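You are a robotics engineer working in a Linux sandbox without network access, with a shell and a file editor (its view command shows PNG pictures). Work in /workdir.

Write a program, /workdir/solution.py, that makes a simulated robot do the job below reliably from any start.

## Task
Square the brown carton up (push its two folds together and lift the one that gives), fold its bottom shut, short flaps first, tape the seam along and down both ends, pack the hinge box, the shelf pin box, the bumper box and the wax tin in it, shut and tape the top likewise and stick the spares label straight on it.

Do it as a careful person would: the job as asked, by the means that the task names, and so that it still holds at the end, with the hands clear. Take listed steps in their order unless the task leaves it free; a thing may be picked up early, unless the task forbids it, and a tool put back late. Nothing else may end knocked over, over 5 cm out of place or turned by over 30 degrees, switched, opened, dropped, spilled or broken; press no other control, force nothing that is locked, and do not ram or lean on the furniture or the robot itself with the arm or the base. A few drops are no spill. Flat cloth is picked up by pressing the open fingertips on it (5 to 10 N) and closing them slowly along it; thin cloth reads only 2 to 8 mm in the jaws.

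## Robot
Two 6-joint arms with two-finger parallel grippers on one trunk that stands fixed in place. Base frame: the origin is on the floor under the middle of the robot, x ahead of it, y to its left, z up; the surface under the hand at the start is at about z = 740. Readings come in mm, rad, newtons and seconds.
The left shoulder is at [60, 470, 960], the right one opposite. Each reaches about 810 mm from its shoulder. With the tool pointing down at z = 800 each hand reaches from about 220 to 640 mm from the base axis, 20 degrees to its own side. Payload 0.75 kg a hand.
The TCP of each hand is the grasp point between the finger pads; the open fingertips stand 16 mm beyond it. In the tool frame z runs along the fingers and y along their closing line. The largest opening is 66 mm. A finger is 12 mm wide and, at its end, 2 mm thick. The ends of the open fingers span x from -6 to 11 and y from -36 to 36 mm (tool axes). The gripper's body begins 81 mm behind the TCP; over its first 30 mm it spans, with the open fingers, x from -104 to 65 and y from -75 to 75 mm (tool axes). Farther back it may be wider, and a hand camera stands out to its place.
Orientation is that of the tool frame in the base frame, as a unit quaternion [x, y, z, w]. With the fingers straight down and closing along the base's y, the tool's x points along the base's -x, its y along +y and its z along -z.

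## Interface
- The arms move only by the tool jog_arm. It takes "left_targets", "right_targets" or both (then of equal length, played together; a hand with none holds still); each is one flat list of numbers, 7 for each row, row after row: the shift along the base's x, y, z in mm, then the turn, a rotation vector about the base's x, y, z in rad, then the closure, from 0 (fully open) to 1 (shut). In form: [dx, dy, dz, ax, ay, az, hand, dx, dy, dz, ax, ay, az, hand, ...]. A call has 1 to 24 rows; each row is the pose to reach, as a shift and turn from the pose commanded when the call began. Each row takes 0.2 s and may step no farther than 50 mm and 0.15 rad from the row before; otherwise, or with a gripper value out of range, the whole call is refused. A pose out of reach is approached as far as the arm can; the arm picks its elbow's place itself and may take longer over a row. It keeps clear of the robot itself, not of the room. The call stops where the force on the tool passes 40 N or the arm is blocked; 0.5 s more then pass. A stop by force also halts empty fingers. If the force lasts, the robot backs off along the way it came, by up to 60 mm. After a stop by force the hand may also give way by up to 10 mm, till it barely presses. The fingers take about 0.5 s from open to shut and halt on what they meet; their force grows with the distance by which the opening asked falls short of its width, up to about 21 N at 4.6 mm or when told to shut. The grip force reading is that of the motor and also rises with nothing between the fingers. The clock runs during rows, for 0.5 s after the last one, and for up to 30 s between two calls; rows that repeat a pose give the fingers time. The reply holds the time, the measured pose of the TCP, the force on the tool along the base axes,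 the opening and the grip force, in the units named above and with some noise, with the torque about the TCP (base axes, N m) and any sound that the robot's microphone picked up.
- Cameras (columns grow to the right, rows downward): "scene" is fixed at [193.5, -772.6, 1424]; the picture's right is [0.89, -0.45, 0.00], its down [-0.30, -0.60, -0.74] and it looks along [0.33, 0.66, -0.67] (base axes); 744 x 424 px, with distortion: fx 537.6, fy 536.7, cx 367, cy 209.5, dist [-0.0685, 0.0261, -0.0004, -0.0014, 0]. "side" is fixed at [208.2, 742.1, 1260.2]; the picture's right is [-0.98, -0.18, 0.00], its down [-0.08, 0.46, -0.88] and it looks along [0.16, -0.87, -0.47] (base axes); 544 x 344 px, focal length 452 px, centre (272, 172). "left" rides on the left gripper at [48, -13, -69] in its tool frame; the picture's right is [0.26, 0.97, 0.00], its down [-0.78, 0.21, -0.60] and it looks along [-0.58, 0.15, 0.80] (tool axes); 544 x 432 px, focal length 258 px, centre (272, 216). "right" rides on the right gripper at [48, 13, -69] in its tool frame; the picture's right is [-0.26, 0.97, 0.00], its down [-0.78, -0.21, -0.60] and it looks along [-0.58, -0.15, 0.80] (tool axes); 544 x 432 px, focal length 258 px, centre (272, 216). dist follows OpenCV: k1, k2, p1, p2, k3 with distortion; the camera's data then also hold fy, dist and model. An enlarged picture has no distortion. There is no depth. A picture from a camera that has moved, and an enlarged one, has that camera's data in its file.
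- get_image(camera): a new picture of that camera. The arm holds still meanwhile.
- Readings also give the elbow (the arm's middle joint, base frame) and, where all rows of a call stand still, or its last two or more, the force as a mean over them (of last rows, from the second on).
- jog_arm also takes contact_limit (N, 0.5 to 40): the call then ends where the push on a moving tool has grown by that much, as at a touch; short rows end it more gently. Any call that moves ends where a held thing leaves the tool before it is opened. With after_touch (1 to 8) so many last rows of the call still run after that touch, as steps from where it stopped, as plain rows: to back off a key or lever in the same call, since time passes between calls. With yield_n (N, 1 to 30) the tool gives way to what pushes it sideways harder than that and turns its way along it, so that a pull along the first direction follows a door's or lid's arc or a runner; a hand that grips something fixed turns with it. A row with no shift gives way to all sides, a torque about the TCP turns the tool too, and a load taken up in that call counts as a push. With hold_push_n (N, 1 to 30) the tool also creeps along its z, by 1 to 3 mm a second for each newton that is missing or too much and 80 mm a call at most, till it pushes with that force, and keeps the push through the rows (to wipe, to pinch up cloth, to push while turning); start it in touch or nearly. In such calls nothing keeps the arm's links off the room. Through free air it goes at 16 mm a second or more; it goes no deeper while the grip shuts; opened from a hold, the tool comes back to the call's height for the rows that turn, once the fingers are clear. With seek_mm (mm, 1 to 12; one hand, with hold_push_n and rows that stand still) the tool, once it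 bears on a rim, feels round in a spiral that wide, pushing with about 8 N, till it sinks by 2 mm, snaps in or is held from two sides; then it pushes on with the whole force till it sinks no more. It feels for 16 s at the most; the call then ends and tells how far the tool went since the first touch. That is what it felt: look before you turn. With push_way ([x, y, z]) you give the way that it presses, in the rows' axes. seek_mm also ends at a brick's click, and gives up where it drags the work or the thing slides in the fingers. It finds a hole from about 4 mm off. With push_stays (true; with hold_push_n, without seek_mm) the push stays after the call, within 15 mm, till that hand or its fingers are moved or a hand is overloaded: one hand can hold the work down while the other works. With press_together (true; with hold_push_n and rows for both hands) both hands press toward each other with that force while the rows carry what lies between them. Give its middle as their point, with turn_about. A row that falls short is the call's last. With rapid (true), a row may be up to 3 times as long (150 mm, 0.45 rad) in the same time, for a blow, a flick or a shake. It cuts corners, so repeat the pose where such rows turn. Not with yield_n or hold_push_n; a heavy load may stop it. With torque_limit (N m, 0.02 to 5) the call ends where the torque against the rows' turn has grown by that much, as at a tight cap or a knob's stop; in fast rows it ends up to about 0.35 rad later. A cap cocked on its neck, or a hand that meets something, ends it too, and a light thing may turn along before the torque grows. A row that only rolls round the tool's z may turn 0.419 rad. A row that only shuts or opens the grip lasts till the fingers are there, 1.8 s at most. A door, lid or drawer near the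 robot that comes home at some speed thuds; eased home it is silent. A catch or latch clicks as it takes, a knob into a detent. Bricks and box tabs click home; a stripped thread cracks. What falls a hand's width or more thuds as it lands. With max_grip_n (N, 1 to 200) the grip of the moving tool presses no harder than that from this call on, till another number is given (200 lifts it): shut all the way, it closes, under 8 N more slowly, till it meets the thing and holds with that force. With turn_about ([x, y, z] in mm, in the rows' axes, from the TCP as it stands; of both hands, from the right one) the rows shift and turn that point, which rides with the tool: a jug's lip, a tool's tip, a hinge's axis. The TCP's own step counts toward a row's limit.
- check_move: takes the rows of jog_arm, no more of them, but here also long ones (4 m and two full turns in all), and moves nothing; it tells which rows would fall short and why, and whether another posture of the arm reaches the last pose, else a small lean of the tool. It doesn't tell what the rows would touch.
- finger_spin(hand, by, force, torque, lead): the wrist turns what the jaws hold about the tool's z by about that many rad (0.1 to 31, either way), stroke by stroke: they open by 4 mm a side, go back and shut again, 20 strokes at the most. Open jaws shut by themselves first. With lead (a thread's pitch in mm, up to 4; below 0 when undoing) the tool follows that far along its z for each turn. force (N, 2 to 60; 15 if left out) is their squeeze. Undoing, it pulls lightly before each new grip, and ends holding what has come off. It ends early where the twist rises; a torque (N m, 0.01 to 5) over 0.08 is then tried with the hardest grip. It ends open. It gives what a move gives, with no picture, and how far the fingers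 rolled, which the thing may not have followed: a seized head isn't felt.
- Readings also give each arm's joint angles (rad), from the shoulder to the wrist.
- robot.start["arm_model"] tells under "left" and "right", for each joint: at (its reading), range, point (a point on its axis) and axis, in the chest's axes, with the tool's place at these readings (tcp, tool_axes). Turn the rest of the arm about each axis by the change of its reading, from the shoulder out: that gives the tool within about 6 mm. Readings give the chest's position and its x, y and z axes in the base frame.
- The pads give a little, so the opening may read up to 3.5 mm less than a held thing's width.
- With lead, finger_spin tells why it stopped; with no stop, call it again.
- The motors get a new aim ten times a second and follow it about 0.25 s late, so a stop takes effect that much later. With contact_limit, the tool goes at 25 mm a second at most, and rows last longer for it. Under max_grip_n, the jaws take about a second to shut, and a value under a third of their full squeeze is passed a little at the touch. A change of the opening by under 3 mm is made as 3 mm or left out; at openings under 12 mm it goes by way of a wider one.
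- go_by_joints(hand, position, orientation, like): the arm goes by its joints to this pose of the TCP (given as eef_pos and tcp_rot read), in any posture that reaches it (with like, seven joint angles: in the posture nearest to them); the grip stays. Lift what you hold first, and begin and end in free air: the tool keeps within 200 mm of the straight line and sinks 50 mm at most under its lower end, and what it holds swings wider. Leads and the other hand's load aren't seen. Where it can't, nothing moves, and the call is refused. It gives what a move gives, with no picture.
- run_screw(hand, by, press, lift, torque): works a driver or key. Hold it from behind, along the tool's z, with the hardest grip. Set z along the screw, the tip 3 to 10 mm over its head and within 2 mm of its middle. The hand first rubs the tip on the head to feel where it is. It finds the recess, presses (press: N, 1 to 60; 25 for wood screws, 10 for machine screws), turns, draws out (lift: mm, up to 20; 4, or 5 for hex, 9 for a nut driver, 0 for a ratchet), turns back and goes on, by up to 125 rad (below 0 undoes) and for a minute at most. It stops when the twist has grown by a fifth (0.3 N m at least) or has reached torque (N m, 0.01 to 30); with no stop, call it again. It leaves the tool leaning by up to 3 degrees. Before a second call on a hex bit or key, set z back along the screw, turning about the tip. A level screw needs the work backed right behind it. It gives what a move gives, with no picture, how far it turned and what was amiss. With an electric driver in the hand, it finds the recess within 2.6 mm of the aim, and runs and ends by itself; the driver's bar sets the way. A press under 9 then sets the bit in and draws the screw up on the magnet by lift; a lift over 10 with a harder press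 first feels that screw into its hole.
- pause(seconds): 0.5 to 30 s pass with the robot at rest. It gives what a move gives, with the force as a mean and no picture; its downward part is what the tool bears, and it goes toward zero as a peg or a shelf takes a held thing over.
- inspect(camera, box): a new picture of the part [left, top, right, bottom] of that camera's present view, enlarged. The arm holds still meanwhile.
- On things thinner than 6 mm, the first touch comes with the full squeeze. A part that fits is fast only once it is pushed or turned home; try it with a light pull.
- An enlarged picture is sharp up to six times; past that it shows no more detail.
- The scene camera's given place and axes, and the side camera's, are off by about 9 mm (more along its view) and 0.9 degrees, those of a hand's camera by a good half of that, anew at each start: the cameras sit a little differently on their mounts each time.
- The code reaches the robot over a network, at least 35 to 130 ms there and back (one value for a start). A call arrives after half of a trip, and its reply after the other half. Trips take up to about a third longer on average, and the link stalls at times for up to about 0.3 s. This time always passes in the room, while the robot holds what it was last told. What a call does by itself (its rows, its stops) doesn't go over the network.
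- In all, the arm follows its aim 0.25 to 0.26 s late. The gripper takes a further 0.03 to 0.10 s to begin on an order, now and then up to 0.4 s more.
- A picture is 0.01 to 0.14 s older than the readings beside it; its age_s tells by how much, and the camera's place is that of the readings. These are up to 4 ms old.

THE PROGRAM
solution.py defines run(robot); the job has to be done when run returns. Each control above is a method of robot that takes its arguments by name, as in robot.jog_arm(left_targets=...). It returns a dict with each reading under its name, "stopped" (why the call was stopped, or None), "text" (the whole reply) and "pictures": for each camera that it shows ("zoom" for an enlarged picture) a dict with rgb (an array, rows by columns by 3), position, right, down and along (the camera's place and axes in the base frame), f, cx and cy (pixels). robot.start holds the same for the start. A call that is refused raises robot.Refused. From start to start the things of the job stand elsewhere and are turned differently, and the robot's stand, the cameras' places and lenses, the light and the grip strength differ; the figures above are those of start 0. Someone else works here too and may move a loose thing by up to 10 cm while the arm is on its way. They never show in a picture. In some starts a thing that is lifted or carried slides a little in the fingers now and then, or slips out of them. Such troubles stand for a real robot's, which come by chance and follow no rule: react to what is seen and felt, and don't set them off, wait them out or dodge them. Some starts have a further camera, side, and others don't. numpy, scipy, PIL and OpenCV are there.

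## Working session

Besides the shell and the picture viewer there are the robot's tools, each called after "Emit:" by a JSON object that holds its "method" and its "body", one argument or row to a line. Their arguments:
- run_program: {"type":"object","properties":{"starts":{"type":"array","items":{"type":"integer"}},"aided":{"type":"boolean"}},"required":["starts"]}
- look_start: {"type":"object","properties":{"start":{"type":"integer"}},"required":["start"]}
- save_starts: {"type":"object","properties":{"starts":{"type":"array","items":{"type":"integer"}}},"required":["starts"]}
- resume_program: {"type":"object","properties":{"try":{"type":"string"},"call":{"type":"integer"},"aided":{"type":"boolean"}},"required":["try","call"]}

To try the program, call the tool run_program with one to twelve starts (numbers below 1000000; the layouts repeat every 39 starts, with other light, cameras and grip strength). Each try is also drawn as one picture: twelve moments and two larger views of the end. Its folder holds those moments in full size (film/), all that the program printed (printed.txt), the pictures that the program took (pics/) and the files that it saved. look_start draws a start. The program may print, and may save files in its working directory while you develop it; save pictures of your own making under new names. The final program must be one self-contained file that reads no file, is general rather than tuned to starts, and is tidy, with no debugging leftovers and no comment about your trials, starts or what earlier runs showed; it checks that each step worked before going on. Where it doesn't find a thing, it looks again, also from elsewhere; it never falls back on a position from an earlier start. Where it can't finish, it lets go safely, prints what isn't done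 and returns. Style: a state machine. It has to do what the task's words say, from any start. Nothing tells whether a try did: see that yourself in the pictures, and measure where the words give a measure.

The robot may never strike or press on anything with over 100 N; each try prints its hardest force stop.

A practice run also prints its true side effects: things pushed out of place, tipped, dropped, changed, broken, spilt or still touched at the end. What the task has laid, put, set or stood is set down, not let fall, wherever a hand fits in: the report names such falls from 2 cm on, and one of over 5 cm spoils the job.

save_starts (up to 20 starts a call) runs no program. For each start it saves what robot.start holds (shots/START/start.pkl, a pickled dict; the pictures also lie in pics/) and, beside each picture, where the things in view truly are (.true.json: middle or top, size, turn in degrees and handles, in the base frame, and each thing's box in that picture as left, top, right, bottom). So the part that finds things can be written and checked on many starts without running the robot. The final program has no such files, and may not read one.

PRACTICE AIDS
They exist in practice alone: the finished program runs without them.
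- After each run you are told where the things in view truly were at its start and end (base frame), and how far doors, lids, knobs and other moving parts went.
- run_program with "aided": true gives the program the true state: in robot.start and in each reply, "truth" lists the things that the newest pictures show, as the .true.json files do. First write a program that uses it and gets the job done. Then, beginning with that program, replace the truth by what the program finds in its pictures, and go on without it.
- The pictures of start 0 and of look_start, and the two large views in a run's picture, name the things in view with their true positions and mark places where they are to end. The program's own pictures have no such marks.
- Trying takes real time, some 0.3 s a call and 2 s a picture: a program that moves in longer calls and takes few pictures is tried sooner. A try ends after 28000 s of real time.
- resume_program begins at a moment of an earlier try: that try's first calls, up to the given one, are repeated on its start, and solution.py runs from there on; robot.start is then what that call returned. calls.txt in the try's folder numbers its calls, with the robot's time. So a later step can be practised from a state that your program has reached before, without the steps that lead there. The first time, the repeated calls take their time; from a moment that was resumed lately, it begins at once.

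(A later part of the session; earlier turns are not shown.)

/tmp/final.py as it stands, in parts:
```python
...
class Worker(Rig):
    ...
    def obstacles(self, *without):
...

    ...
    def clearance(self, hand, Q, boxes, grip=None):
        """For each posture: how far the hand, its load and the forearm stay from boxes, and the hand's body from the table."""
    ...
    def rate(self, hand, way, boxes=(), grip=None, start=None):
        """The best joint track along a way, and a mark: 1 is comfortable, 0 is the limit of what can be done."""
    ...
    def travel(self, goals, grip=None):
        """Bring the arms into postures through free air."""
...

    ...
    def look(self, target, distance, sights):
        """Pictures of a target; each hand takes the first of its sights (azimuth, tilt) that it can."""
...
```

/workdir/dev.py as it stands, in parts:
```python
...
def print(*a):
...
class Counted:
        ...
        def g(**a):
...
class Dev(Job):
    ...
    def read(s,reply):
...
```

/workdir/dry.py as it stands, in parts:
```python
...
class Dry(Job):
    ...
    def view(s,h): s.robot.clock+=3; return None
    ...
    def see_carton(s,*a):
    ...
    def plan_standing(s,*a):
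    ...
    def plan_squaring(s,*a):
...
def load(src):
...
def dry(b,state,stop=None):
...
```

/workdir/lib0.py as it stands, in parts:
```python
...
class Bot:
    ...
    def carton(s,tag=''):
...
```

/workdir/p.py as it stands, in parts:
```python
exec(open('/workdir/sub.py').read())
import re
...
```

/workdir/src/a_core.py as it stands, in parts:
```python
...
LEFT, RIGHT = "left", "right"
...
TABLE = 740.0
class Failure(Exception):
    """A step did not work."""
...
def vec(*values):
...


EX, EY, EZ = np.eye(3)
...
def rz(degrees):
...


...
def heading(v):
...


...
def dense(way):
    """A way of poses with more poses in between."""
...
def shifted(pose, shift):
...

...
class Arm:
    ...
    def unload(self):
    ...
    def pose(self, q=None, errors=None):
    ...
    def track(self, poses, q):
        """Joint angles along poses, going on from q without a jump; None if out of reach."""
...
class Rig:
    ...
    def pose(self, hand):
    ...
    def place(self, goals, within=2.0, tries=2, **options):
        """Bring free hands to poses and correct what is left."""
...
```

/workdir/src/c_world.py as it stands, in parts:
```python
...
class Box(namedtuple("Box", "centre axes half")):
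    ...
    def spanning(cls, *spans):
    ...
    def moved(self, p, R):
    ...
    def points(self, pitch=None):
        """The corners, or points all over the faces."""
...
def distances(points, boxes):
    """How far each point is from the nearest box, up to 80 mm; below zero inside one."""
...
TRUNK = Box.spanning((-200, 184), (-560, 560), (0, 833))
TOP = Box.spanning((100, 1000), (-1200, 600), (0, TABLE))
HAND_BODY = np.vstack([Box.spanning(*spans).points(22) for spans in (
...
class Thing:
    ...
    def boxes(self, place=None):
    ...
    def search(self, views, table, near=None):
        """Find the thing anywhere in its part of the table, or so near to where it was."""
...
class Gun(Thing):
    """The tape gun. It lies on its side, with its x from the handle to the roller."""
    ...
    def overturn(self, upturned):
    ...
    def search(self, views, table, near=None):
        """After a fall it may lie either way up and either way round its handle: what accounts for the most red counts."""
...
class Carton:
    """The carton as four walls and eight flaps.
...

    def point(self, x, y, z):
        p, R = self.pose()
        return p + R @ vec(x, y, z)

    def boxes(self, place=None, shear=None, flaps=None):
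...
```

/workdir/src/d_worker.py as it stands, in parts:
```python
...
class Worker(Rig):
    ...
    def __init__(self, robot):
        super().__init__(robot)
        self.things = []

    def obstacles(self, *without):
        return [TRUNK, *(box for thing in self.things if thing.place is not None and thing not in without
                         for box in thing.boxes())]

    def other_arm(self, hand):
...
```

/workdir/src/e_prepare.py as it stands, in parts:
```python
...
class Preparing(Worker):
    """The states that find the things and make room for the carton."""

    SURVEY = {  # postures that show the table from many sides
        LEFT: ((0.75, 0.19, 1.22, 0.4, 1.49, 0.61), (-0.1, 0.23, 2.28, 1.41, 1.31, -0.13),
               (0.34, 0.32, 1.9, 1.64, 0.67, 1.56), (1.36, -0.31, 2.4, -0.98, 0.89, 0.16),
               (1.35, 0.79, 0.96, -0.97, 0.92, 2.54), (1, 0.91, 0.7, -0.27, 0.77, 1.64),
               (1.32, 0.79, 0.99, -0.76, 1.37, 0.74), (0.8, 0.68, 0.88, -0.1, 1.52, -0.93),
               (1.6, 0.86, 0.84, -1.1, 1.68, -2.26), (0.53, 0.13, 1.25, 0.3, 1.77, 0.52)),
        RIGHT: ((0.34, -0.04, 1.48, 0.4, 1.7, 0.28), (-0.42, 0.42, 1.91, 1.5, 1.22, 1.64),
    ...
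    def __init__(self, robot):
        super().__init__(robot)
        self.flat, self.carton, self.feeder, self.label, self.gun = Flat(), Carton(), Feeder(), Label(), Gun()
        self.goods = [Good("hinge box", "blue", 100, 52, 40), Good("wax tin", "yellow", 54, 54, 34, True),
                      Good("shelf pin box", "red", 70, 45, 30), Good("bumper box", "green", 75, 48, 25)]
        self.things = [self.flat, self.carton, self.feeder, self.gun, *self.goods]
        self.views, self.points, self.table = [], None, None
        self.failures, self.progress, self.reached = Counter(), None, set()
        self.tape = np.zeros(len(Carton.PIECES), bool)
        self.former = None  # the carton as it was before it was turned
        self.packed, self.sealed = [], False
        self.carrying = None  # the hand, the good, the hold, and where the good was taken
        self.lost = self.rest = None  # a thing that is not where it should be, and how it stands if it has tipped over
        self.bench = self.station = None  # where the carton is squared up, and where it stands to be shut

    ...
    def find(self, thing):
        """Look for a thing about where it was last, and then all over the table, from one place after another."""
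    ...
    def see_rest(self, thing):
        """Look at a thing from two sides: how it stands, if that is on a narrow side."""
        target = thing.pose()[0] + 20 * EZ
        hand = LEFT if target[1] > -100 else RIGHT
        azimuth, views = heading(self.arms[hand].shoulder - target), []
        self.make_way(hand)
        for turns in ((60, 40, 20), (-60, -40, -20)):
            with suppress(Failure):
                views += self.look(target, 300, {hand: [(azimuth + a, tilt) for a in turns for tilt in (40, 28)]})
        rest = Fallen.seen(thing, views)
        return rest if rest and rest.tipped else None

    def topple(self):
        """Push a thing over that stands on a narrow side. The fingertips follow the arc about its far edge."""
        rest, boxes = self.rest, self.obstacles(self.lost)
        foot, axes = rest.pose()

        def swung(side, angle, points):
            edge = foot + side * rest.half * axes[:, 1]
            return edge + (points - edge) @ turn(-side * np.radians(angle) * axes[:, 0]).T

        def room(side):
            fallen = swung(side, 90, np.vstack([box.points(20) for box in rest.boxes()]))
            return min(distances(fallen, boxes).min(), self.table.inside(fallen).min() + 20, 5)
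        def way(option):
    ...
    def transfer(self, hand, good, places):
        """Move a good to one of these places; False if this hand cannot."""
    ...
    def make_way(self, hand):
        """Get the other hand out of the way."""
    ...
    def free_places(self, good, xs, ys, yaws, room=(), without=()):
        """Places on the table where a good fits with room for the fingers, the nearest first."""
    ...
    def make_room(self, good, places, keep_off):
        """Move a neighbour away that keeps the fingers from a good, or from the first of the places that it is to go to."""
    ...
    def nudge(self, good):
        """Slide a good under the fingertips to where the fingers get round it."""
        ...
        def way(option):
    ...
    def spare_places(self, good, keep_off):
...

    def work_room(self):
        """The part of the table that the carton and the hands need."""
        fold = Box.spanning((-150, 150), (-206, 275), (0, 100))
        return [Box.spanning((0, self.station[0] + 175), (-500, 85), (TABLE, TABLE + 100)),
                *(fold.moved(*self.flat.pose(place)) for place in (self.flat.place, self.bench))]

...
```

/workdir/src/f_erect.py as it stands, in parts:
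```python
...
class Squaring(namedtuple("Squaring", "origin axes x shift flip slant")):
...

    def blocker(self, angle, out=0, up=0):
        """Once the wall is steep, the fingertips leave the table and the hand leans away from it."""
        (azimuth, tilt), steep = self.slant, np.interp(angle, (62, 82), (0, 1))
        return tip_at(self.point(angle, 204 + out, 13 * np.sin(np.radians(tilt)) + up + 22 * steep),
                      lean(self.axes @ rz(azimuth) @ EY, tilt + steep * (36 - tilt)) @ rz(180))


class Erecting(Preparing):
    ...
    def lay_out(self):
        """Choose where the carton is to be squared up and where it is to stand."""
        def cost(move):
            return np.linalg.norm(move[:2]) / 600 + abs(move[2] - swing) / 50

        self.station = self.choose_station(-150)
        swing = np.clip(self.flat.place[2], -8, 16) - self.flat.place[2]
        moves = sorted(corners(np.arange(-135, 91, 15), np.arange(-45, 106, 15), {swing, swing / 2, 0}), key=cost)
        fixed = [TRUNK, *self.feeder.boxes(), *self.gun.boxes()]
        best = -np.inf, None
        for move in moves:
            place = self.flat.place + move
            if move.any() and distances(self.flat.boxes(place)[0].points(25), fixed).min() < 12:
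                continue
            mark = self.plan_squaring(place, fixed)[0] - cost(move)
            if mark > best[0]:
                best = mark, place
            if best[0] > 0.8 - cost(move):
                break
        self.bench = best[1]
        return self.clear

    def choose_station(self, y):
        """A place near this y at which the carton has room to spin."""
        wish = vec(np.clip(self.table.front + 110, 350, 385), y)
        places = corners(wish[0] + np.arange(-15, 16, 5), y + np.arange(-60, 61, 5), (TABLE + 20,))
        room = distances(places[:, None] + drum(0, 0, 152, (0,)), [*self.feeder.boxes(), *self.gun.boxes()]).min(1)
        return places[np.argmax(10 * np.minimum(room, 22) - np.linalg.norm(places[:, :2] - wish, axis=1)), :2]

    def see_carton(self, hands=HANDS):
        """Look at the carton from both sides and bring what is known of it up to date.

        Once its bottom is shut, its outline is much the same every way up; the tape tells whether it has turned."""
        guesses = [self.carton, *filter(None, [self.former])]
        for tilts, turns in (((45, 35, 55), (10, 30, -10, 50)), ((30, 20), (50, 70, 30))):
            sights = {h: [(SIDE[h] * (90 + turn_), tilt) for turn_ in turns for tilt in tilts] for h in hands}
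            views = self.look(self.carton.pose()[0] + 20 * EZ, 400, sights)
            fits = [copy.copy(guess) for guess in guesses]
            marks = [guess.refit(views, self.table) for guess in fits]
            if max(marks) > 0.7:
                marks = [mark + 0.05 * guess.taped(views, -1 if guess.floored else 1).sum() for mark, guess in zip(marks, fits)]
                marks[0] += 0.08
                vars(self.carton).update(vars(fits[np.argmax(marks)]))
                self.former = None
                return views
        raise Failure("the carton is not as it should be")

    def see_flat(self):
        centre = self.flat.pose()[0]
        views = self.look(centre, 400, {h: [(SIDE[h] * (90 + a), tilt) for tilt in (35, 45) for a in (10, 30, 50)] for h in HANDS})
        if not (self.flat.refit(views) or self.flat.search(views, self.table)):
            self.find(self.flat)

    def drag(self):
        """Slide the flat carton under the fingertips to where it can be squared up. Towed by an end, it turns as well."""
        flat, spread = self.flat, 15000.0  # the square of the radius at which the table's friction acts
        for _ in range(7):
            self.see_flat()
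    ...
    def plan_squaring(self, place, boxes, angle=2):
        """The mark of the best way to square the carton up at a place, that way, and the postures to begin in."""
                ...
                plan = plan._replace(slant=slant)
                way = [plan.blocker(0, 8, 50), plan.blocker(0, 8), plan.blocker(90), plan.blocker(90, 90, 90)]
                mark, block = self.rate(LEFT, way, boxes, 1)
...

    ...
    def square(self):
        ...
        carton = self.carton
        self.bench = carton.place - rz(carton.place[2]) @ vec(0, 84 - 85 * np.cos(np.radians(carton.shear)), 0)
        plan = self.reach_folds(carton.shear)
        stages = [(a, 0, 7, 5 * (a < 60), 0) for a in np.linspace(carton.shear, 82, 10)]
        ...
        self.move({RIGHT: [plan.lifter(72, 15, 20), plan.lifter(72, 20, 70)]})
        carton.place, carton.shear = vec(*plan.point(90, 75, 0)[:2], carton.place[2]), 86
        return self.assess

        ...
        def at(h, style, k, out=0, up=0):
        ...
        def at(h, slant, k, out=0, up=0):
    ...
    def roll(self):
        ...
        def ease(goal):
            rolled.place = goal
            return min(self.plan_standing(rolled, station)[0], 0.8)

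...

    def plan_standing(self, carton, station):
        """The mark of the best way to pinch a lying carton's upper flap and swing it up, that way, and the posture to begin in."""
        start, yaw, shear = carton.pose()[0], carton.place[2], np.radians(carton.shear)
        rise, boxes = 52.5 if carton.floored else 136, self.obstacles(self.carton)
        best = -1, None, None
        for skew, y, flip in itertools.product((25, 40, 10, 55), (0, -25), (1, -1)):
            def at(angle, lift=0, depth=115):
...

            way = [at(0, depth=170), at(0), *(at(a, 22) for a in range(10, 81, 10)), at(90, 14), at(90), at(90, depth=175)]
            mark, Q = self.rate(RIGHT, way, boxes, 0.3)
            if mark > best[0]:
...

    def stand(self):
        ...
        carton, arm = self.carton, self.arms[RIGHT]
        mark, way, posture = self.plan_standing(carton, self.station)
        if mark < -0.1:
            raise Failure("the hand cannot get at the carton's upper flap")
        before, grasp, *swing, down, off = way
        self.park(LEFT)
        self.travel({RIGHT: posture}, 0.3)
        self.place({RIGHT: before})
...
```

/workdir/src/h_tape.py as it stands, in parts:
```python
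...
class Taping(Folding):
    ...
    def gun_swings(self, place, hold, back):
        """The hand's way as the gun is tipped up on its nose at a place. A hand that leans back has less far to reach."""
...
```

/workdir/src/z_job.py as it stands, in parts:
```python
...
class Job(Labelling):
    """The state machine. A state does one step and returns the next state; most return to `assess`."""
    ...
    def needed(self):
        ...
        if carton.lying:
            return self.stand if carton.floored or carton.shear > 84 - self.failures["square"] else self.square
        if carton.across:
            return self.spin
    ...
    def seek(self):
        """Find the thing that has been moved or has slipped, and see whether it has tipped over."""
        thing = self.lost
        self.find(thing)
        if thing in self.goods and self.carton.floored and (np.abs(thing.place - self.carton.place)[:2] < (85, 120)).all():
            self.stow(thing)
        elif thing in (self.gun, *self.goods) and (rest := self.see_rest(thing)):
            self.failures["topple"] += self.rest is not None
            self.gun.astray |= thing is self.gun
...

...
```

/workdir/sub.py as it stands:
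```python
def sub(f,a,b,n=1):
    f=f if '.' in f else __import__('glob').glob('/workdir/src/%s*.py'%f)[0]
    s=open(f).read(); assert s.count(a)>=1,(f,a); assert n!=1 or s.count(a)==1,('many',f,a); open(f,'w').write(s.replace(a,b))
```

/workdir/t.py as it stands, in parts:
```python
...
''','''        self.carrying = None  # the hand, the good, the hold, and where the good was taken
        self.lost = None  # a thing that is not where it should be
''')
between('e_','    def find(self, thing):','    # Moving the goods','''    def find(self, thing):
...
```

Emit:
{"method": "resume_program", "body": {
  "try": "124_start205",
  "call": 224,
  "aided": true
}}

```text
start 205: the program ran to its end; ended at 532 s after 62 calls; force stops 0; side effects: none; picture: runs/132_start205/film.png
truly, at the start (base frame, mm): brown carton middle [431.0, -185.0, 742.0], turned -89.0 degrees; hinge box middle [499.0, 276.0, 760.0], turned 163.0 degrees; brown carton inside top [386.0, -186.0, 828.0], turned -89.0 degrees; shelf pin box middle [463.0, 3.0, 755.0], turned 120.0 degrees; bumper box middle [390.0, 119.0, 752.0], turned 35.0 degrees; wax tin middle [290.0, 21.0, 757.0], turned -2.0 degrees; spares label middle [597.0, 64.0, 815.0], turned -87.0 degrees; brown carton back wall middle [434.0, -355.0, 752.0], turned to 178.0 degrees (shut 90.0, open 0.0); brown carton left wall middle [430.0, -150.0, 749.0], turned to 2.0 degrees (shut 90.0, open 0.0); brown carton back bottom flap middle [340.0, -357.0, 752.0], turned to 0.0 degrees (shut 90.0, open 0.0); brown carton front bottom flap middle [337.0, -187.0, 742.0], turned to 0.0 degrees (shut 90.0, open 0.0); brown carton left bottom flap middle [340.0, -152.0, 749.0], turned to 0.0 degrees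 (shut 90.0, open 0.0); brown carton back top flap middle [528.0, -354.0, 752.0], turned to 0.0 degrees (shut 90.0, open 0.0); brown carton right wall middle [434.0, -390.0, 745.0], turned to 2.0 degrees (shut 90.0, open 0.0); brown carton front top flap middle [525.0, -184.0, 742.0], turned to 0.0 degrees (shut 90.0, open 0.0); brown carton left top flap middle [520.0, -149.0, 749.0], turned to 0.0 degrees (shut 90.0, open 0.0)
truly, at the end (base frame, mm): brown carton middle [412.0, -120.0, 876.0], turned -62.0 degrees; hinge box middle [499.0, 276.0, 760.0], turned 163.0 degrees; brown carton inside top [489.0, -79.0, 921.0], turned -62.0 degrees; shelf pin box middle [493.0, 138.0, 755.0], turned 121.0 degrees; bumper box middle [386.0, 141.0, 752.0], turned 31.0 degrees; wax tin middle [296.0, 141.0, 757.0], turned -2.0 degrees; spares label middle [597.0, 64.0, 815.0], turned -87.0 degrees; brown carton left bottom flap middle [452.0, -13.0, 922.0], turned to 92.0 degrees (shut 90.0, open 0.0); brown carton front bottom flap middle [443.0, -104.0, 953.0], turned to 53.4 degrees (shut 90.0, open 0.0); brown carton left wall middle [433.0, 26.0, 876.0], turned to 87.7 degrees (shut 90.0, open 0.0); brown carton back bottom flap middle [538.0, -60.0, 953.0], turned to 53.3 degrees (shut 90.0, open 0.0); brown carton right bottom flap middle [528.0, -151.0, 920.0], turned to 93.6 degrees (shut 90.0, open 0.0); brown carton left top flap middle [433.0, 26.0, 787.0], turned to 0.0 degrees (shut 90.0, open 0.0); brown carton back wall middle [568.0, -44.0, 876.0], turned to 92.3 degrees (shut 90.0, open 0.0); brown carton right wall middle [547.0, -190.0, 876.0], turned to 87.7 degrees (shut 90.0, open 0.0); brown carton front top flap middle [413.0, -119.0, 783.0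], turned to 0.9 degrees (shut 90.0, open 0.0)
truly, parts that move: brown carton back wall turns from 90 (shut) to 0 (open) degrees: 178 at the start, 45 to 178 on the way, 92.3 at the end; brown carton left wall turns from 90 (shut) to 0 (open) degrees: 2 at the start, 2 to 135 on the way, 87.7 at the end; brown carton back bottom flap turns from 90 (shut) to 0 (open) degrees: 0 at the start, -2.4 to 90.4 on the way, 53.3 at the end; brown carton front bottom flap turns from 90 (shut) to 0 (open) degrees: 0 at the start, 0 to 90.4 on the way, 53.4 at the end; brown carton left bottom flap turns from 90 (shut) to 0 (open) degrees: 0 at the start, 0 to 151.5 on the way, 92 at the end; brown carton back top flap turns from 90 (shut) to 0 (open) degrees: 0 at the start, -0.1 to 0.7 on the way, 0.7 at the end; brown carton right wall turns from 90 (shut) to 0 (open) degrees: 2 at the start, 2 to 135 on the way, 87.7 at the end; brown carton front top flap turns from 90 (shut) to 0 (open) degrees: 0 at the start, 0 to 1.6 on the way, 0.9 at the end
```

```bash
cd /workdir; cat runs/132_start205/log.txt | cut -c1-200; cat runs/132_start205/trace.txt | sed 's/[a-zA-Z]*=[-0-9]* //g' | cut -c1-160 | head -60
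```

```text
0.0 stopped in row 6 (right hand): the held thing left the tool; the commanded pose is now the measured one
== #224 t=0 cpu 1 recover
== #232 t=446 cpu 1 seek
   rest [0. 0. 1.] [ 308.1 -359.1  243. ] 8451
   rest [ 0.  0. -1.] [ 309.1 -359.1  285.5] 7859
   rest [ 0.4 -0.9  0. ] [ 296.6 -361.1  115. ] 13916
   rest [-0.8 -0.6  0. ] [ 297.6 -374.1  292. ] 14776
   rest [0. 1. 0.] [ 295.1 -359.1  297. ] 14042
  true ([300.0, -373.0, 827.0], 112.0, 90) -> [ 297.6 -374.1  292. ]
== #238 t=455 cpu 3 topple
== #253 t=476 cpu 3 seek
   rest [0. 0. 1.] [ 371.1 -312.2  158. ] 16133
   rest [ 0.  0. -1.] [ 370.6 -310.7  180. ] 14184
   rest [ 0.4 -0.9  0. ] [ 368.6 -311.7  347. ] 10620
   rest [-0.8 -0.6  0. ] [ 340.9 -294.4  102. ] 2944
   rest [0. 1. 0.] [ 364.1 -304.7  162. ] 8353
  true ([410.0, -317.0, 769.0], 160.0, 0) -> None
== #259 t=486 cpu 5 assess
== #259 t=486 cpu 5 fetch_gun
  #261 confirm True tape [409, -321, 161] err [ 0.3 -3.2] -0
  #265 confirm True tape [409, -321, 161] err [-0.3 -2.9] 0
== #274 t=510 cpu 6 return_gun
  #275 hold [-62.8 -18.   19.   49. ] centre err [-1.8 -2.7  1.4] tilt 25/26 yaw 161/161
  #277 hold [-62.2 -17.2  20.5  49.5] centre err [-1.8 -2.1 -0.6] tilt 35/35 yaw -6/-6
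  #282 confirm True tape [494, -598, -7] err [-4.1 -1.6] -0
== #282 t=523 cpu 6 assess
  #286 seen [492.5 -85.5  28. ] sh 86 [90. 90.] [90. 59.] 0 | true c[490, -82, 876] y27.8 bBf=53 fBf=53 lBf=92 lw=88 rBf=94
== #286 t=532 cpu 7 shift
#200 lay_tape r[352,-484,981] F[1,0,0] o0  
#225 recover r[352,-484,981] F[-2,0,1] o0 c[341, -92, 876] y-8.5 
#226 recover r[352,-484,981] F[-1,0,0] o0 c[341, -92, 876] y-8.5 
#227 recover l[350,-81,952] e[0,0,0] F[0,0,3] o66 c[341, -92, 876] y-8.5 
#228 recover l[348,-78,992] e[-2,3,-8] F[0,0,-4] o66 c[341, -92, 876] y-8.5 red t[304,-384,827] y112 t90
#229 recover r[352,-484,984] e[0,0,3] F[0,0,-4] o0 c[341, -92, 876] y-8.5 red t[304,-384,827] y112 t90
#230 recover r[352,-484,1003] e[1,0,0] F[0,0,-4] o0 c[341, -92, 876] y-8.5 ~red t[304,-384,827] y112 t90
#231 recover l[386,468,1122] e[-1,0,5] F[6,0,2] o66 c[341, -92, 876] y-8.5 red t[304,-384,827] y112 t90
#232 recover r[384,-473,1117] e[1,-3,1] F[-6,-1,-4] o0 c[341, -92, 876] y-8.5 red t[304,-384,827] y112 t90
#233 seek r[321,-440,996] e[1,2,2] F[6,-1,1] o66 c[341, -92, 876] y-8.5 red t[304,-384,827] y112 t90
#235 seek r[300,-543,938] e[0,0,-1] F[4,-2,1] o66 c[341, -92, 876] y-8.5 red t[304,-384,827] y112 t90
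#237 seek r[267,-327,939] e[0,0,0] F[-1,-3,0] o66 c[341, -92, 876] y-8.5 red t[300,-373,827] y112 t90
#239 topple r[259,-358,949] e[-2,1,0] F[3,4,1] o0 c[341, -92, 876] y-8.5 red t[300,-373,827] y112 t90
#240 topple r[252,-383,958] e[-1,0,0] F[3,3,2] o0 c[341, -92, 876] y-8.5 red t[300,-373,827] y112 t90
#241 topple r[249,-393,961] e[-1,0,0] F[2,4,3] o0 c[341, -92, 876] y-8.5 red t[300,-373,827] y112 t90
#242 topple r[251,-393,886] e[1,1,-4] F[1,0,2] o0 c[341, -92, 876] y-8.5 red t[300,-373,827] y112 t90
#243 topple r[250,-392,868] e[0,1,-3] F[0,2,4] o0 c[341, -92, 876] y-8.5 red t[300,-373,827] y112 t90
#244 topple r[251,-395,872] e[1,-2,1] F[4,1,0] o0 c[341, -92, 876] y-8.5 red t[300,-373,827] y112 t90
#245 topple r[248,-394,870] e[-2,0,-1] F[1,-2,1] o0 c[341, -92, 876] y-8.5 red t[300,-373,827] y112 t90
#246 topple r[266,-387,873] e[-1,-1,2] F[-3,-2,0] o0 c[341, -92, 876] y-8.5 red t[300,-373,827] y112 t90
#247 topple r[285,-379,880] e[-1,0,1] F[-4,-2,0] o0 c[341, -92, 876] y-8.5 red t[306,-370,828] y116 t86
#248 topple r[306,-371,886] e[0,0,1] F[-4,-2,0] o0 c[341, -92, 876] y-8.5 red t[320,-365,830] y127 t76
#249 topple r[327,-362,887] e[0,0,1] F[-4,-2,0] o0 c[341, -92, 876] y-8.5 red t[412,-327,775] y158 t7
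#250 topple r[349,-354,884] e[1,0,1] F[-4,-2,0] o0 c[341, -91, 876] y-8.5 red t[410,-317,769] y160 t0
#251 topple r[369,-347,878] e[1,-1,1] F[-4,-3,1] o0 c[341, -91, 876] y-8.5 red t[410,-317,769] y160 t0
#252 topple r[379,-343,874] e[1,-1,1] F[-4,-2,0] o0 c[341, -91, 876] y-8.5 red t[410,-317,769] y160 t0
#253 topple r[375,-343,934] e[-3,-1,1] F[1,-1,-3] o0 c[341, -91, 876] y-8.5 red t[410,-317,769] y160 t0
#254 seek r[353,-351,995] e[2,2,1] F[-5,-2,-2] o66 c[341, -91, 876] y-8.5 red t[410,-317,769] y160 t0
#256 seek r[395,-445,939] e[1,1,0] F[0,0,2] o66 c[341, -91, 876] y-8.5 red t[410,-317,769] y160 t0
#258 seek r[284,-227,975] e[-1,1,1] F[1,1,5] o66 c[338, -91, 876] y-10.2 red t[410,-317,769] y160 t0
#260 fetch_gun r[467,-326,912] e[0,-3,0] F[2,0,3] o59 c[386, -105, 876] y11.6 red t[409,-318,769] y161 t0
#262 fetch_gun r[469,-319,811] e[1,3,-1] F[1,-1,2] o59 c[386, -105, 876] y11.6 red t[409,-318,769] y161 t0
#263 fetch_gun r[465,-322,809] e[-3,1,-4] F[9,2,-3] o59 c[386, -105, 876] y11.6 red t[409,-318,769] y161 t0
#264 fetch_gun r[469,-322,814] e[1,1,2] F[7,2,-4] o59 c[386, -105, 876] y11.6 red t[409,-318,769] y161 t0
#266 fetch_gun r[467,-325,812] e[-1,-3,0] F[-1,-1,0] o59 c[386, -105, 876] y11.6 red t[409,-318,769] y161 t0
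#267 fetch_gun r[470,-321,815] e[2,1,2] F[-7,-2,1] o59 c[386, -105, 876] y11.6 red t[409,-318,769] y161 t0
#268 fetch_gun r[467,-320,799] e[0,2,2] F[-1,0,3] o59 c[386, -105, 876] y11.6 red t[409,-318,769] y161 t0
#269 fetch_gun r[465,-323,762] e[-2,-1,-1] F[-5,-1,2] o59 c[386, -105, 876] y11.6 red t[409,-318,769] y161 t0
#270 fetch_gun r[471,-321,763] e[3,1,0] F[-8,-2,2] o59 c[386, -105, 876] y11.6 red t[409,-318,769] y161 t0
#271 fetch_gun r[471,-321,762] F[4,1,3] o22 c[386, -105, 876] y11.6 red t[410,-316,769] y162 t0
#272 fetch_gun r[442,-318,843] e[0,-5,-5] F[8,1,-5] o22 c[386, -105, 876] y11.6 red t[379,-312,826] y161 t24
#273 fetch_gun r[440,-317,843] F[7,2,-8] o22 c[386, -105, 876] y11.6 red t[378,-311,827] y161 t24
#274 fetch_gun r[442,-312,908] e[0,2,0] F[1,0,-7] o22 c[386, -105, 876] y11.6 red t[380,-306,889] y161 t26
#276 return_gun r[473,-607,941] e[-2,1,-3] F[9,-3,-4] o22 c[453, -80, 876] y40.6 red t[532,-594,913] y-6 t35
#278 return_gun r[437,-604,774] e[4,-1,7] F[2,1,3] o22 c[453, -80, 876] y40.6 red t[500,-591,775] y-7 t3
#279 return_gun r[437,-604,773] e[3,-1,6] F[-2,1,0] o22 c[453, -80, 876] y40.6 red t[500,-591,775] y-7 t3
#280 return_gun r[435,-604,772] F[-3,2,2] o53 c[453, -80, 876] y40.6 red t[498,-596,769] y-7 t0
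#281 return_gun r[434,-601,923] e[0,2,5] F[0,-1,-3] o53 c[453, -80, 876] y40.6 red t[498,-596,769] y-7 t0
#283 assess l[314,54,1134] e[-2,-2,0] F[-4,6,-3] o66 r[391,-431,1067] e[75,-70,-67] F[1,0,-3] o66 c[490, -82, 876] y27.8 red t[498,-596,769] y-7 t0
#284 assess l[314,54,1134] e[-2,-2,0] F[-3,5,-2] o66 r[317,-364,1135] e[1,-3,1] F[1,-1,-3] o66 c[490, -82, 876] y27.8 ~red t[498,-596,769] y-7 t0
```

View /workdir/runs/132_start205/film.png

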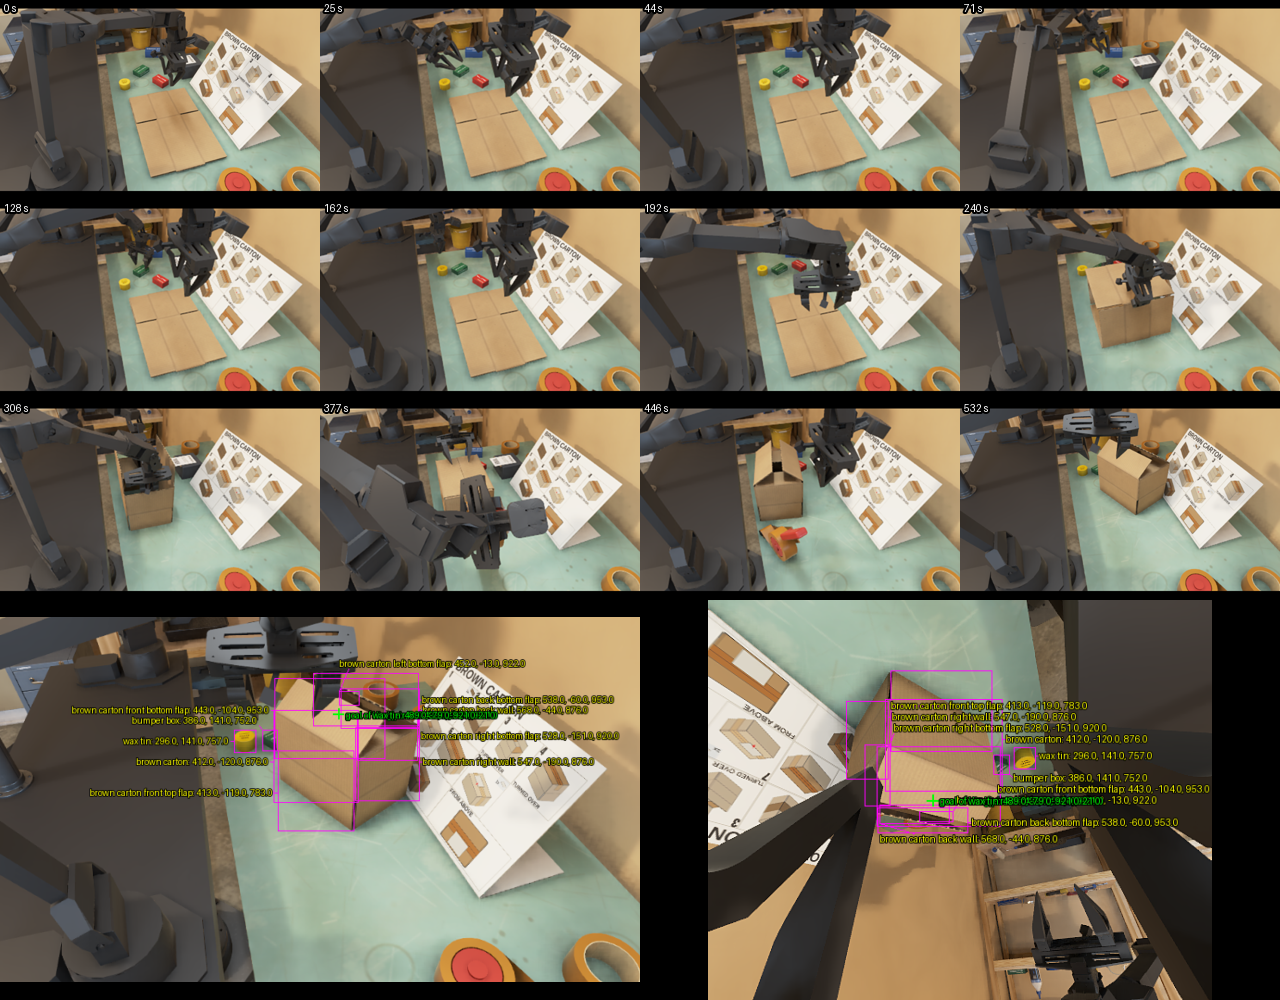

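```bash
cd /workdir; python3 - <<'E'
exec(open('/workdir/sub.py').read())
sub('e_','''        azimuth, views = heading(self.arms[hand].shoulder - target), []
''','''        azimuth, distance, views = heading(self.arms[hand].shoulder - target), 400 if thing is self.gun else 300, []
''')
sub('e_','self.look(target, 300, {hand: [(azimuth + a, tilt) for a in turns','self.look(target, distance, {hand: [(azimuth + a, tilt) for a in turns')
sub('e_','''        rest, boxes = self.rest, self.obstacles(self.lost)
''','''        rest, boxes = self.rest, self.obstacles(self.lost, self.rest)
''')
sub('e_','''        self.lost = self.rest = None  # a thing that is not where it should be, and how it stands if it has tipped over
''','''        self.lost = None  # a thing that is not where it should be
''')
sub('d_','''        self.things = []
''','''        self.things = []
        self.rest = None  # how a thing stands that has tipped over
''')
sub('d_','''        return [TRUNK, *(box for thing in self.things if thing.place is not None and thing not in without
                         for box in thing.boxes())]
''','''        things = [thing for thing in (*self.things, self.rest) if thing and thing.place is not None and thing not in without]
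        return [TRUNK, *(box for thing in things for box in thing.boxes())]
''')
sub('z_','''        thing = self.lost
        self.find(thing)
''','''        thing = self.lost
        if self.carton.place is not None:
            with suppress(Failure):
                self.see_carton()
        self.find(thing)
''')
E
cat > t_fetch.py <<'E'
import sys; sys.argv=['dry']
exec(open('/workdir/dry.py').read().split("def dry(")[0])
b,st=load('125_start205/200'); b.quiet=True
b.carton.long[:]=55; g=b.gun; g.hold=None; b.arms[RIGHT].unload()
for a in b.arms.values(): a.q=a.goal=b.PARK
print(b.carton.place)
def mark(place,up):
    g.place=place; g.overturn(up); hold=Gun.HANGING if up else Gun.HOLD
    if min(distances(x.points(20),b.obstacles(g)).min() for x in g.boxes())<0: return ' .'
    best=-9
    for twist,back in b.GUN_WAYS:
        poses = b.gun_swings(g.place, hold + (0, 0, 0, 1), back)
        poses = [shifted(poses[0], 150 * EZ), shifted(poses[0], 50 * EZ), *poses, shifted(poses[-1], 60 * EZ)]
        best=max(best,b.rate(RIGHT,[(p, rz(twist) @ R) for p, R in poses],b.obstacles(g),.1)[0])
        if best>.3: return ' +'
    return ' o' if best>-.1 else ' X'
for up in (False,True):
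  print('upturned',up,' yaw 0..330')
  for x in (290,360,430,520):
    print(x,' |'.join(''.join(mark(vec(x,y,yaw),up) for yaw in range(0,360,30)) for y in (-350,-430,-520,-640)),flush=True)
E
time python3 t_fetch.py
```

```text
[ 352.5 -152.5    0. ]
upturned False  yaw 0..330Traceback (most recent call last):
  File "/workdir/t_fetch.py", line 20, in <module>
    print(x,' |'.join(''.join(mark(vec(x,y,yaw),up) for yaw in range(0,360,30)) for y in (-350,-430,-520,-640)),flush=True)
    ~~~~~^^^^^^^^^^^^^^^^^^^^^^^^^^^^^^^^^^^^^^^^^^^^^^^^^^^^^^^^^^^^^^^^^^^^^^^^^^^^^^^^^^^^^^^^^^^^^^^^^^^^^^^^^^^^^^^^^^
TypeError: print() got an unexpected keyword argument 'flush'

real	0m1.949s
user	0m2.070s
sys	0m0.032s
```

```bash
cd /workdir; sed -i 's/,flush=True//' t_fetch.py; time python3 t_fetch.py
```

```text
[ 352.5 -152.5    0. ]
upturned False  yaw 0..330
290  . . . + . . . . . X X . | . . + . . . . . . X X . | . + + + + . . . + + X . | + + + + + . + + + + + +
360  + . . . . . X X X . . X | + + + + + + + + o . + + | + + + + + + + + + + + + | + + + + + + + + + + + +
430  + + + . . . + X X X X . | + + + + + + + + + X + + | + + + + + + + + + + + + | + + + + + + + + + + + +
520  + + + + + . + + + + . o | + + + + + + + + + + + + | + + + + + + + + + + + + | + + + + + + + + + + + +
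upturned True  yaw 0..330
290  . . . + . . . . . X X . | . . + . . . . . . X X . | . X + + + . . . + + X . | + + + + + . + + + + X X
360  + . . . . . + o X . . X | + + + + + + + + o . X + | + + + + + + + + + + + + | + + + + + + + + + + + +
430  + + + . . . + + X X X . | + + + + + + + + X X X + | + + + + + + + + + + + + | + + + + + + + + + + + +
520  + + + + + . X X + X . X | + + + + + X X + + + o + | + + + + + X X + + + + + | + + + + X X X + + + + +
real	0m17.986s
user	0m18.070s
sys	0m0.016s
```

```bash
cd /workdir; python3 - <<'E'
exec(open('/workdir/sub.py').read())
import re
s=open('src/e_prepare.py').read()
i=s.index('    def work_room(self):'); tail=s[i:]; s=s[:i].rstrip('\n')+'\n'; open('src/e_prepare.py','w').write(s)
sub('e_','"""The states that find the things and make room for the carton."""','"""The states that find the things and move the goods about."""')
sub('f_','''        self.bench = best[1]
        return self.clear

''','''        self.bench = best[1]
        return self.clear

    def work_room(self):
        """The part of the table that the carton and the hands need, with the motor of the hand that blocks the fold."""
        fold, motor = Box.spanning((-150, 150), (-206, 275), (0, 100)), Box.spanning((-130, -40), (-45, 45), (-147, -73))
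        plan = self.plan_squaring(self.bench, self.obstacles(self.flat, self.carton, *self.goods))[1]
        return [Box.spanning((0, self.station[0] + 175), (-500, 85), (TABLE, TABLE + 100)),
                *(fold.moved(*self.flat.pose(place)) for place in (self.flat.place, self.bench) if place is not None),
                *(motor.moved(*plan.blocker(angle, risen=False)) for angle in (66, 74, 82) if plan)]

    def clear(self):
        """Set the goods aside that are in the way."""
        room = self.work_room()
        crowding = [good for good in self.goods if distances(good.boxes()[0].points(15), room).min() < 0]
        if not crowding:
            return self.square if self.flat.place is None else self.drag
        for good in sorted(crowding, key=lambda good: -good.place[1]):
            if self.transfer(LEFT, good, self.spare_places(good, room)):
                return self.clear
        for good in crowding:
            if (self.make_room(good, [], room)
                    or self.transfer(RIGHT, good, self.free_places(good, np.arange(280, 400, 15), (0, 20, 40), range(0, 360, 30)))):
                return self.clear
        return self.nudge(max(crowding, key=lambda good: good.place[1]))

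    def see_goods(self):
        """The goods may have been pushed about: see where they are, and clear them away again."""
        self.make_way(LEFT)
        self.travel({LEFT: vec(*self.SURVEY[LEFT][9])}, 0)
        views = [self.view(LEFT)]
        for good in self.goods:
            if not good.search(views, self.table, near=200):
                self.find(good)
        self.bench = self.carton.flat_place()
        return self.clear

''')
sub('f_','''    def blocker(self, angle, out=0, up=0):
        """Once the wall is steep, the fingertips leave the table and the hand leans away from it."""''','''    def blocker(self, angle, out=0, up=0, risen=True):
        """Once the wall is steep, the hand leans away from it, and the fingertips rise unless they stick to it."""''')
sub('f_','+ up + 22 * steep),','+ up + 22 * steep * risen),')
sub('f_','''plan.blocker(0, 8), plan.blocker(90), plan.blocker(90, 90, 90)]''','''plan.blocker(0, 8), plan.blocker(82, risen=False), plan.blocker(90),
                       plan.blocker(90, 90, 90)]''')
sub('f_','''        self.bench = carton.place - rz(carton.place[2]) @ vec(0, 84 - 85 * np.cos(np.radians(carton.shear)), 0)
''','''        self.bench = carton.flat_place()
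''')
sub('c_','''    def point(self, x, y, z):
''','''    def flat_place(self):
        """Where the lying carton would be if it fell flat again."""
        return self.place - rz(self.place[2]) @ vec(0, 84 - 85 * np.cos(np.radians(self.shear)), 0)

    def point(self, x, y, z):
''')
sub('f_','''        carton.place, carton.shear = vec(*plan.point(90, 75, 0)[:2], carton.place[2]), 86
''','''        carton.place, carton.shear = vec(*plan.point(90, 75, 0)[:2], carton.place[2]), 86
''')
sub('z_','''            return self.stand if carton.floored or carton.shear > 84 - self.failures["square"] else self.square
''','''            if carton.floored or carton.shear > 84 - self.failures["square"]:
                return self.stand
            return self.see_goods if self.failures["square"] else self.square
''')
# standing
sub('f_','''            mark = self.plan_squaring(place, fixed)[0] - cost(move)
            if mark > best[0]:
                best = mark, place
''','''            mark, plan, _ = self.plan_squaring(place, fixed)
            if mark - cost(move) > best[0]:
                tube.place = vec(*plan.point(90, 75, 0)[:2], place[2])
                mark = min(mark, 0.3 + self.plan_standing(tube, self.station, fixed)[0])
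                best = max(best, (mark - cost(move), place), key=lambda item: item[0])
''')
sub('f_','''        fixed = [TRUNK, *self.feeder.boxes(), *self.gun.boxes()]
''','''        fixed, tube = [TRUNK, *self.feeder.boxes(), *self.gun.boxes()], Carton()
''')
sub('f_','self.plan_standing(rolled, station)[0]','self.plan_standing(rolled, station, fixed)[0]')
sub('f_','def plan_standing(self, carton, station):','def plan_standing(self, carton, station, boxes):')
sub('f_','''        rise, boxes = 52.5 if carton.floored else 136, self.obstacles(self.carton)
''','''        rise, boxes = 52.5 if carton.floored else 136, [*boxes, GUARD]
''')
sub('f_','for skew, y, flip in itertools.product((25, 40, 10, 55), (0, -25), (1, -1)):','for up, skew, y, flip in itertools.product((0, 16), (25, 40, 10, 55), (0, -25), (1, -1)):')
sub('f_','way = [at(0, depth=170), at(0),','way = [at(0, up, 170), at(0),')
sub('f_','mark, Q = self.rate(RIGHT, way, boxes, 0.3)','mark, Q = self.rate(RIGHT, way, boxes, 0.15)')
sub('f_','self.travel({RIGHT: posture}, 0.3)','self.travel({RIGHT: posture}, 0.15)')
sub('f_','self.plan_standing(carton, self.station)','self.plan_standing(carton, self.station, self.obstacles(carton))')
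sub('f_','''        if mark < -0.1:
            raise Failure("the hand cannot get at the carton's upper flap")''','''        if way is None:
            raise Failure("the hand cannot get at the carton's upper flap")''')
sub('c_','''TOP = Box.spanning((100, 1000)''','''GUARD = TRUNK._replace(half=TRUNK.half + 14)  # the robot lets its hands come no nearer
TOP = Box.spanning((100, 1000)''')
E
cat dry.py | sed -n 80,120p; python3 dry.py 125_start209/47 2>&1 | head -30;  python3 dry.py 125_start202/47 2>&1 | head -30
```

```text
        if time.time()-t>6: print('     cpu %s %.0f'%(b.now,time.time()-t))
if sys.argv[0].endswith('dry.py'):
    args=[a for a in sys.argv[1:] if a!='-q']; Dry.quiet='-q' in sys.argv
    for src in args[0].split(','):
        b,state=load(src); print('=====',src)
        try: dry(b,state,args[1] if len(args)>1 else None)
        except Failure as f: print('   FAIL in',b.now,f)
===== 125_start209/47
   clear t=0
     square 0.88 (-25, 0, 1, (0, 25))
     transfer left hinge box [303.  21.  98.] -> [385. 230.   0.] 40
   clear t=29
     square 0.90 (-25, 0, 1, (0, 25))
     transfer left shelf pin box [414. -46.  69.] -> [490. 200. 120.] 40
   clear t=57
     square 0.89 (-25, 0, 1, (0, 25))
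   drag t=57
   crack t=69
     square 0.81 (-10, 0, 1, (0, 25))
   assess t=90
   square t=98
     square 0.83 (-25, 0, 1, (0, 25))
   assess t=136
   stand t=144
     stand 0.01 [ 375. -269.   14.] [ 350. -150.]
   FAIL in stand the right arm finds no free way
===== 125_start202/47
   clear t=0
     square 0.94 (-10, 0, 1, (0, 25))
     transfer left hinge box [338. 127.  -1.] -> [340. 260.   0.] 40
   clear t=25
     square 0.96 (-10, 0, 1, (0, 25))
     transfer left bumper box [433.  93.  98.] -> [535. 155. 180.] 40
   clear t=53
     square 0.97 (-10, 0, 1, (0, 25))
   drag t=53
   crack t=63
     square 0.98 (-10, 0, 1, (0, 25))
   assess t=85
   square t=96
     square 0.96 (-10, 0, 1, (0, 25))
   assess t=136
   stand t=148
     stand -0.37 [ 378. -118.    9.] [ 379. -150.]
     margin right 0.0 [ 1.1  0.3  2.9  3.   1.6 -1.6]
     margin right 0.0 [ 1.1  0.3  2.9  3.   1.6 -1.6]
   assess t=167
   fold_short t=179
     fold_short 50 [0.97, 0.98]
   assess t=200
   fold_long t=208
     fold_long ('right', 55, 28) [0.97, 0.97]
   check_seam t=224
   fetch_gun t=228
     fetch_gun (0, 0) [0.95]
   lay_tape t=253
```

```bash
cd /workdir; cat > t_stand.py <<'E'
import sys,re; sys.argv=['dry']
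exec(open('/workdir/dry.py').read().split("def dry(")[0])
M.GUARD=TRUNK
rows=[]
for f in sorted(glob.glob('/workdir/runs/1[0-2]*/log.txt')):
    L=open(f).read(); d=f.split('/')[-2]
    for m in re.finditer(r'== #(\d+) t=\d+ cpu \d+ stand\n',L):
        try: b,st=load(d+'/'+m[1])
        except Exception as e: continue
        if b.carton.floored and len(rows)%3: pass
        b.now=''; mark,way,q=Job.plan_standing(b,b.carton,b.station,b.obstacles(b.carton))
        if way is None: continue
        Q=b.arms[RIGHT].track(dense(way),q); c=b.clearance(RIGHT,Q,[TRUNK],.3)
        tr=[l for l in open(f.replace('log','trace')) if ' stand ' in l and int(m[1])<int(l.split()[0][1:])<int(m[1])+14]
        es=[max(abs(int(x)) for x in re.search(r' r\[[^]]*\] e\[([^]]*)\]',l)[1].split(',')) for l in tr if re.search(r' r\[[^]]*\] e\[',l)]
        rows.append((round(c.min()),d,m[1],b.carton.floored,b.carton.place.round(),round(mark,2),int(c.argmin()),len(c),way[0][0].round(),es))
for r in sorted(rows,key=lambda r:r[0])[:22]: print(*r)
print(len(rows))
E
time python3 t_stand.py
```

```text
7 116_start40 150 False [ 358. -247.    1.] 0.66 2 19 [ 188. -247.  931.] [117, 2, 1, 3, 2, 36, 2, 4]
7 116_start42 162 False [ 381. -199.   14.] 0.66 2 18 [ 217. -242.  931.] [96, 2, 2, 1, 1, 14, 7, 12]
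7 116_start44 133 False [ 395. -186.    2.] 0.67 2 18 [ 225. -189.  931.] [76, 1, 0, 1, 16, 3, 3]
7 116_start45 136 False [ 379. -228.  -12.] 0.68 2 18 [ 214. -190.  931.] [2, 4, 3, 1, 4, 2, 2, 13, 2, 4]
7 116_start50 102 False [ 329. -181.    2.] 0.67 2 19 [ 159. -186.  931.] [82, 2, 1, 1, 38, 5, 5]
7 116_start52 115 False [377. -50. -11.] 0.66 2 19 [204. -50. 931.] [2, 2, 5, 1, 27, 4, 5]
7 116_start69 134 False [ 368. -276.   -7.] 0.66 2 19 [ 200. -251.  931.] [126, 3, 0, 1, 37, 5, 5]
7 117_start108 128 False [ 364. -250.   -9.] 0.66 2 18 [ 196. -221.  931.] [112, 2, 1, 1, 26, 4, 3]
7 117_start48 99 False [373. -52.  -3.] 0.69 2 19 [203. -45. 931.] [3, 3, 2, 2, 0, 2, 1, 29, 4, 13]
7 117_start84 119 False [ 384. -206.  -12.] 0.68 2 18 [ 218. -170.  931.] [2, 7, 4, 1, 3, 2, 1, 16, 3, 2]
7 118_start53 160 False [ 393. -220.   13.] 0.62 2 18 [ 226. -249.  931.] []
7 119_start71 121 False [369. -92.   1.] 0.69 2 18 [199. -91. 931.] [5, 4, 6, 3, 1, 1, 16, 4, 5]
7 123_start74 122 False [ 342. -229.    4.] 0.66 2 19 [ 172. -239.  931.] [113, 2, 1, 1, 38, 10, 9]
7 123_start76 116 False [ 385. -158.   17.] 0.69 0 18 [ 223. -208.  915.] [2, 1, 2, 1, 15, 4, 5]
7 123_start91 116 False [387. -48. -10.] 0.69 2 19 [216. -40. 931.] [3, 2, 2, 29, 5, 4]
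7 125_start209 147 False [ 391. -242.   14.] 0.24 1 19 [ 227. -284.  916.] [101, 16, 15, 15, 16, 54]
7 125_start209 161 False [ 391. -242.   14.] 0.27 0 19 [ 226. -283.  915.] [103, 15, 14, 14, 14, 55]
7 125_start209 175 False [ 391. -242.   14.] 0.31 0 19 [ 226. -282.  915.] [101, 13, 13, 13, 13, 54]
7 125_start209 189 False [ 391. -242.   14.] 0.3 0 19 [ 226. -283.  916.] [101, 14, 12, 12, 12, 53, 0, 2, 26, 1]
8 117_start83 135 False [ 402. -268.    3.] 0.66 2 18 [ 232. -276.  931.] [111, 3, 2, 1, 2, 14, 4]
8 119_start61 81 False [ 382. -101.    1.] 0.69 2 18 [ 213. -131.  931.] [2, 6, 6, 1, 2, 15, 10, 12]
8 119_start96 125 False [ 404. -204.   -0.] 0.75 2 18 [ 234. -201.  931.] [73, 2, 2, 2, 2, 55]
110
real	0m13.201s
user	0m13.190s
sys	0m0.064s
```

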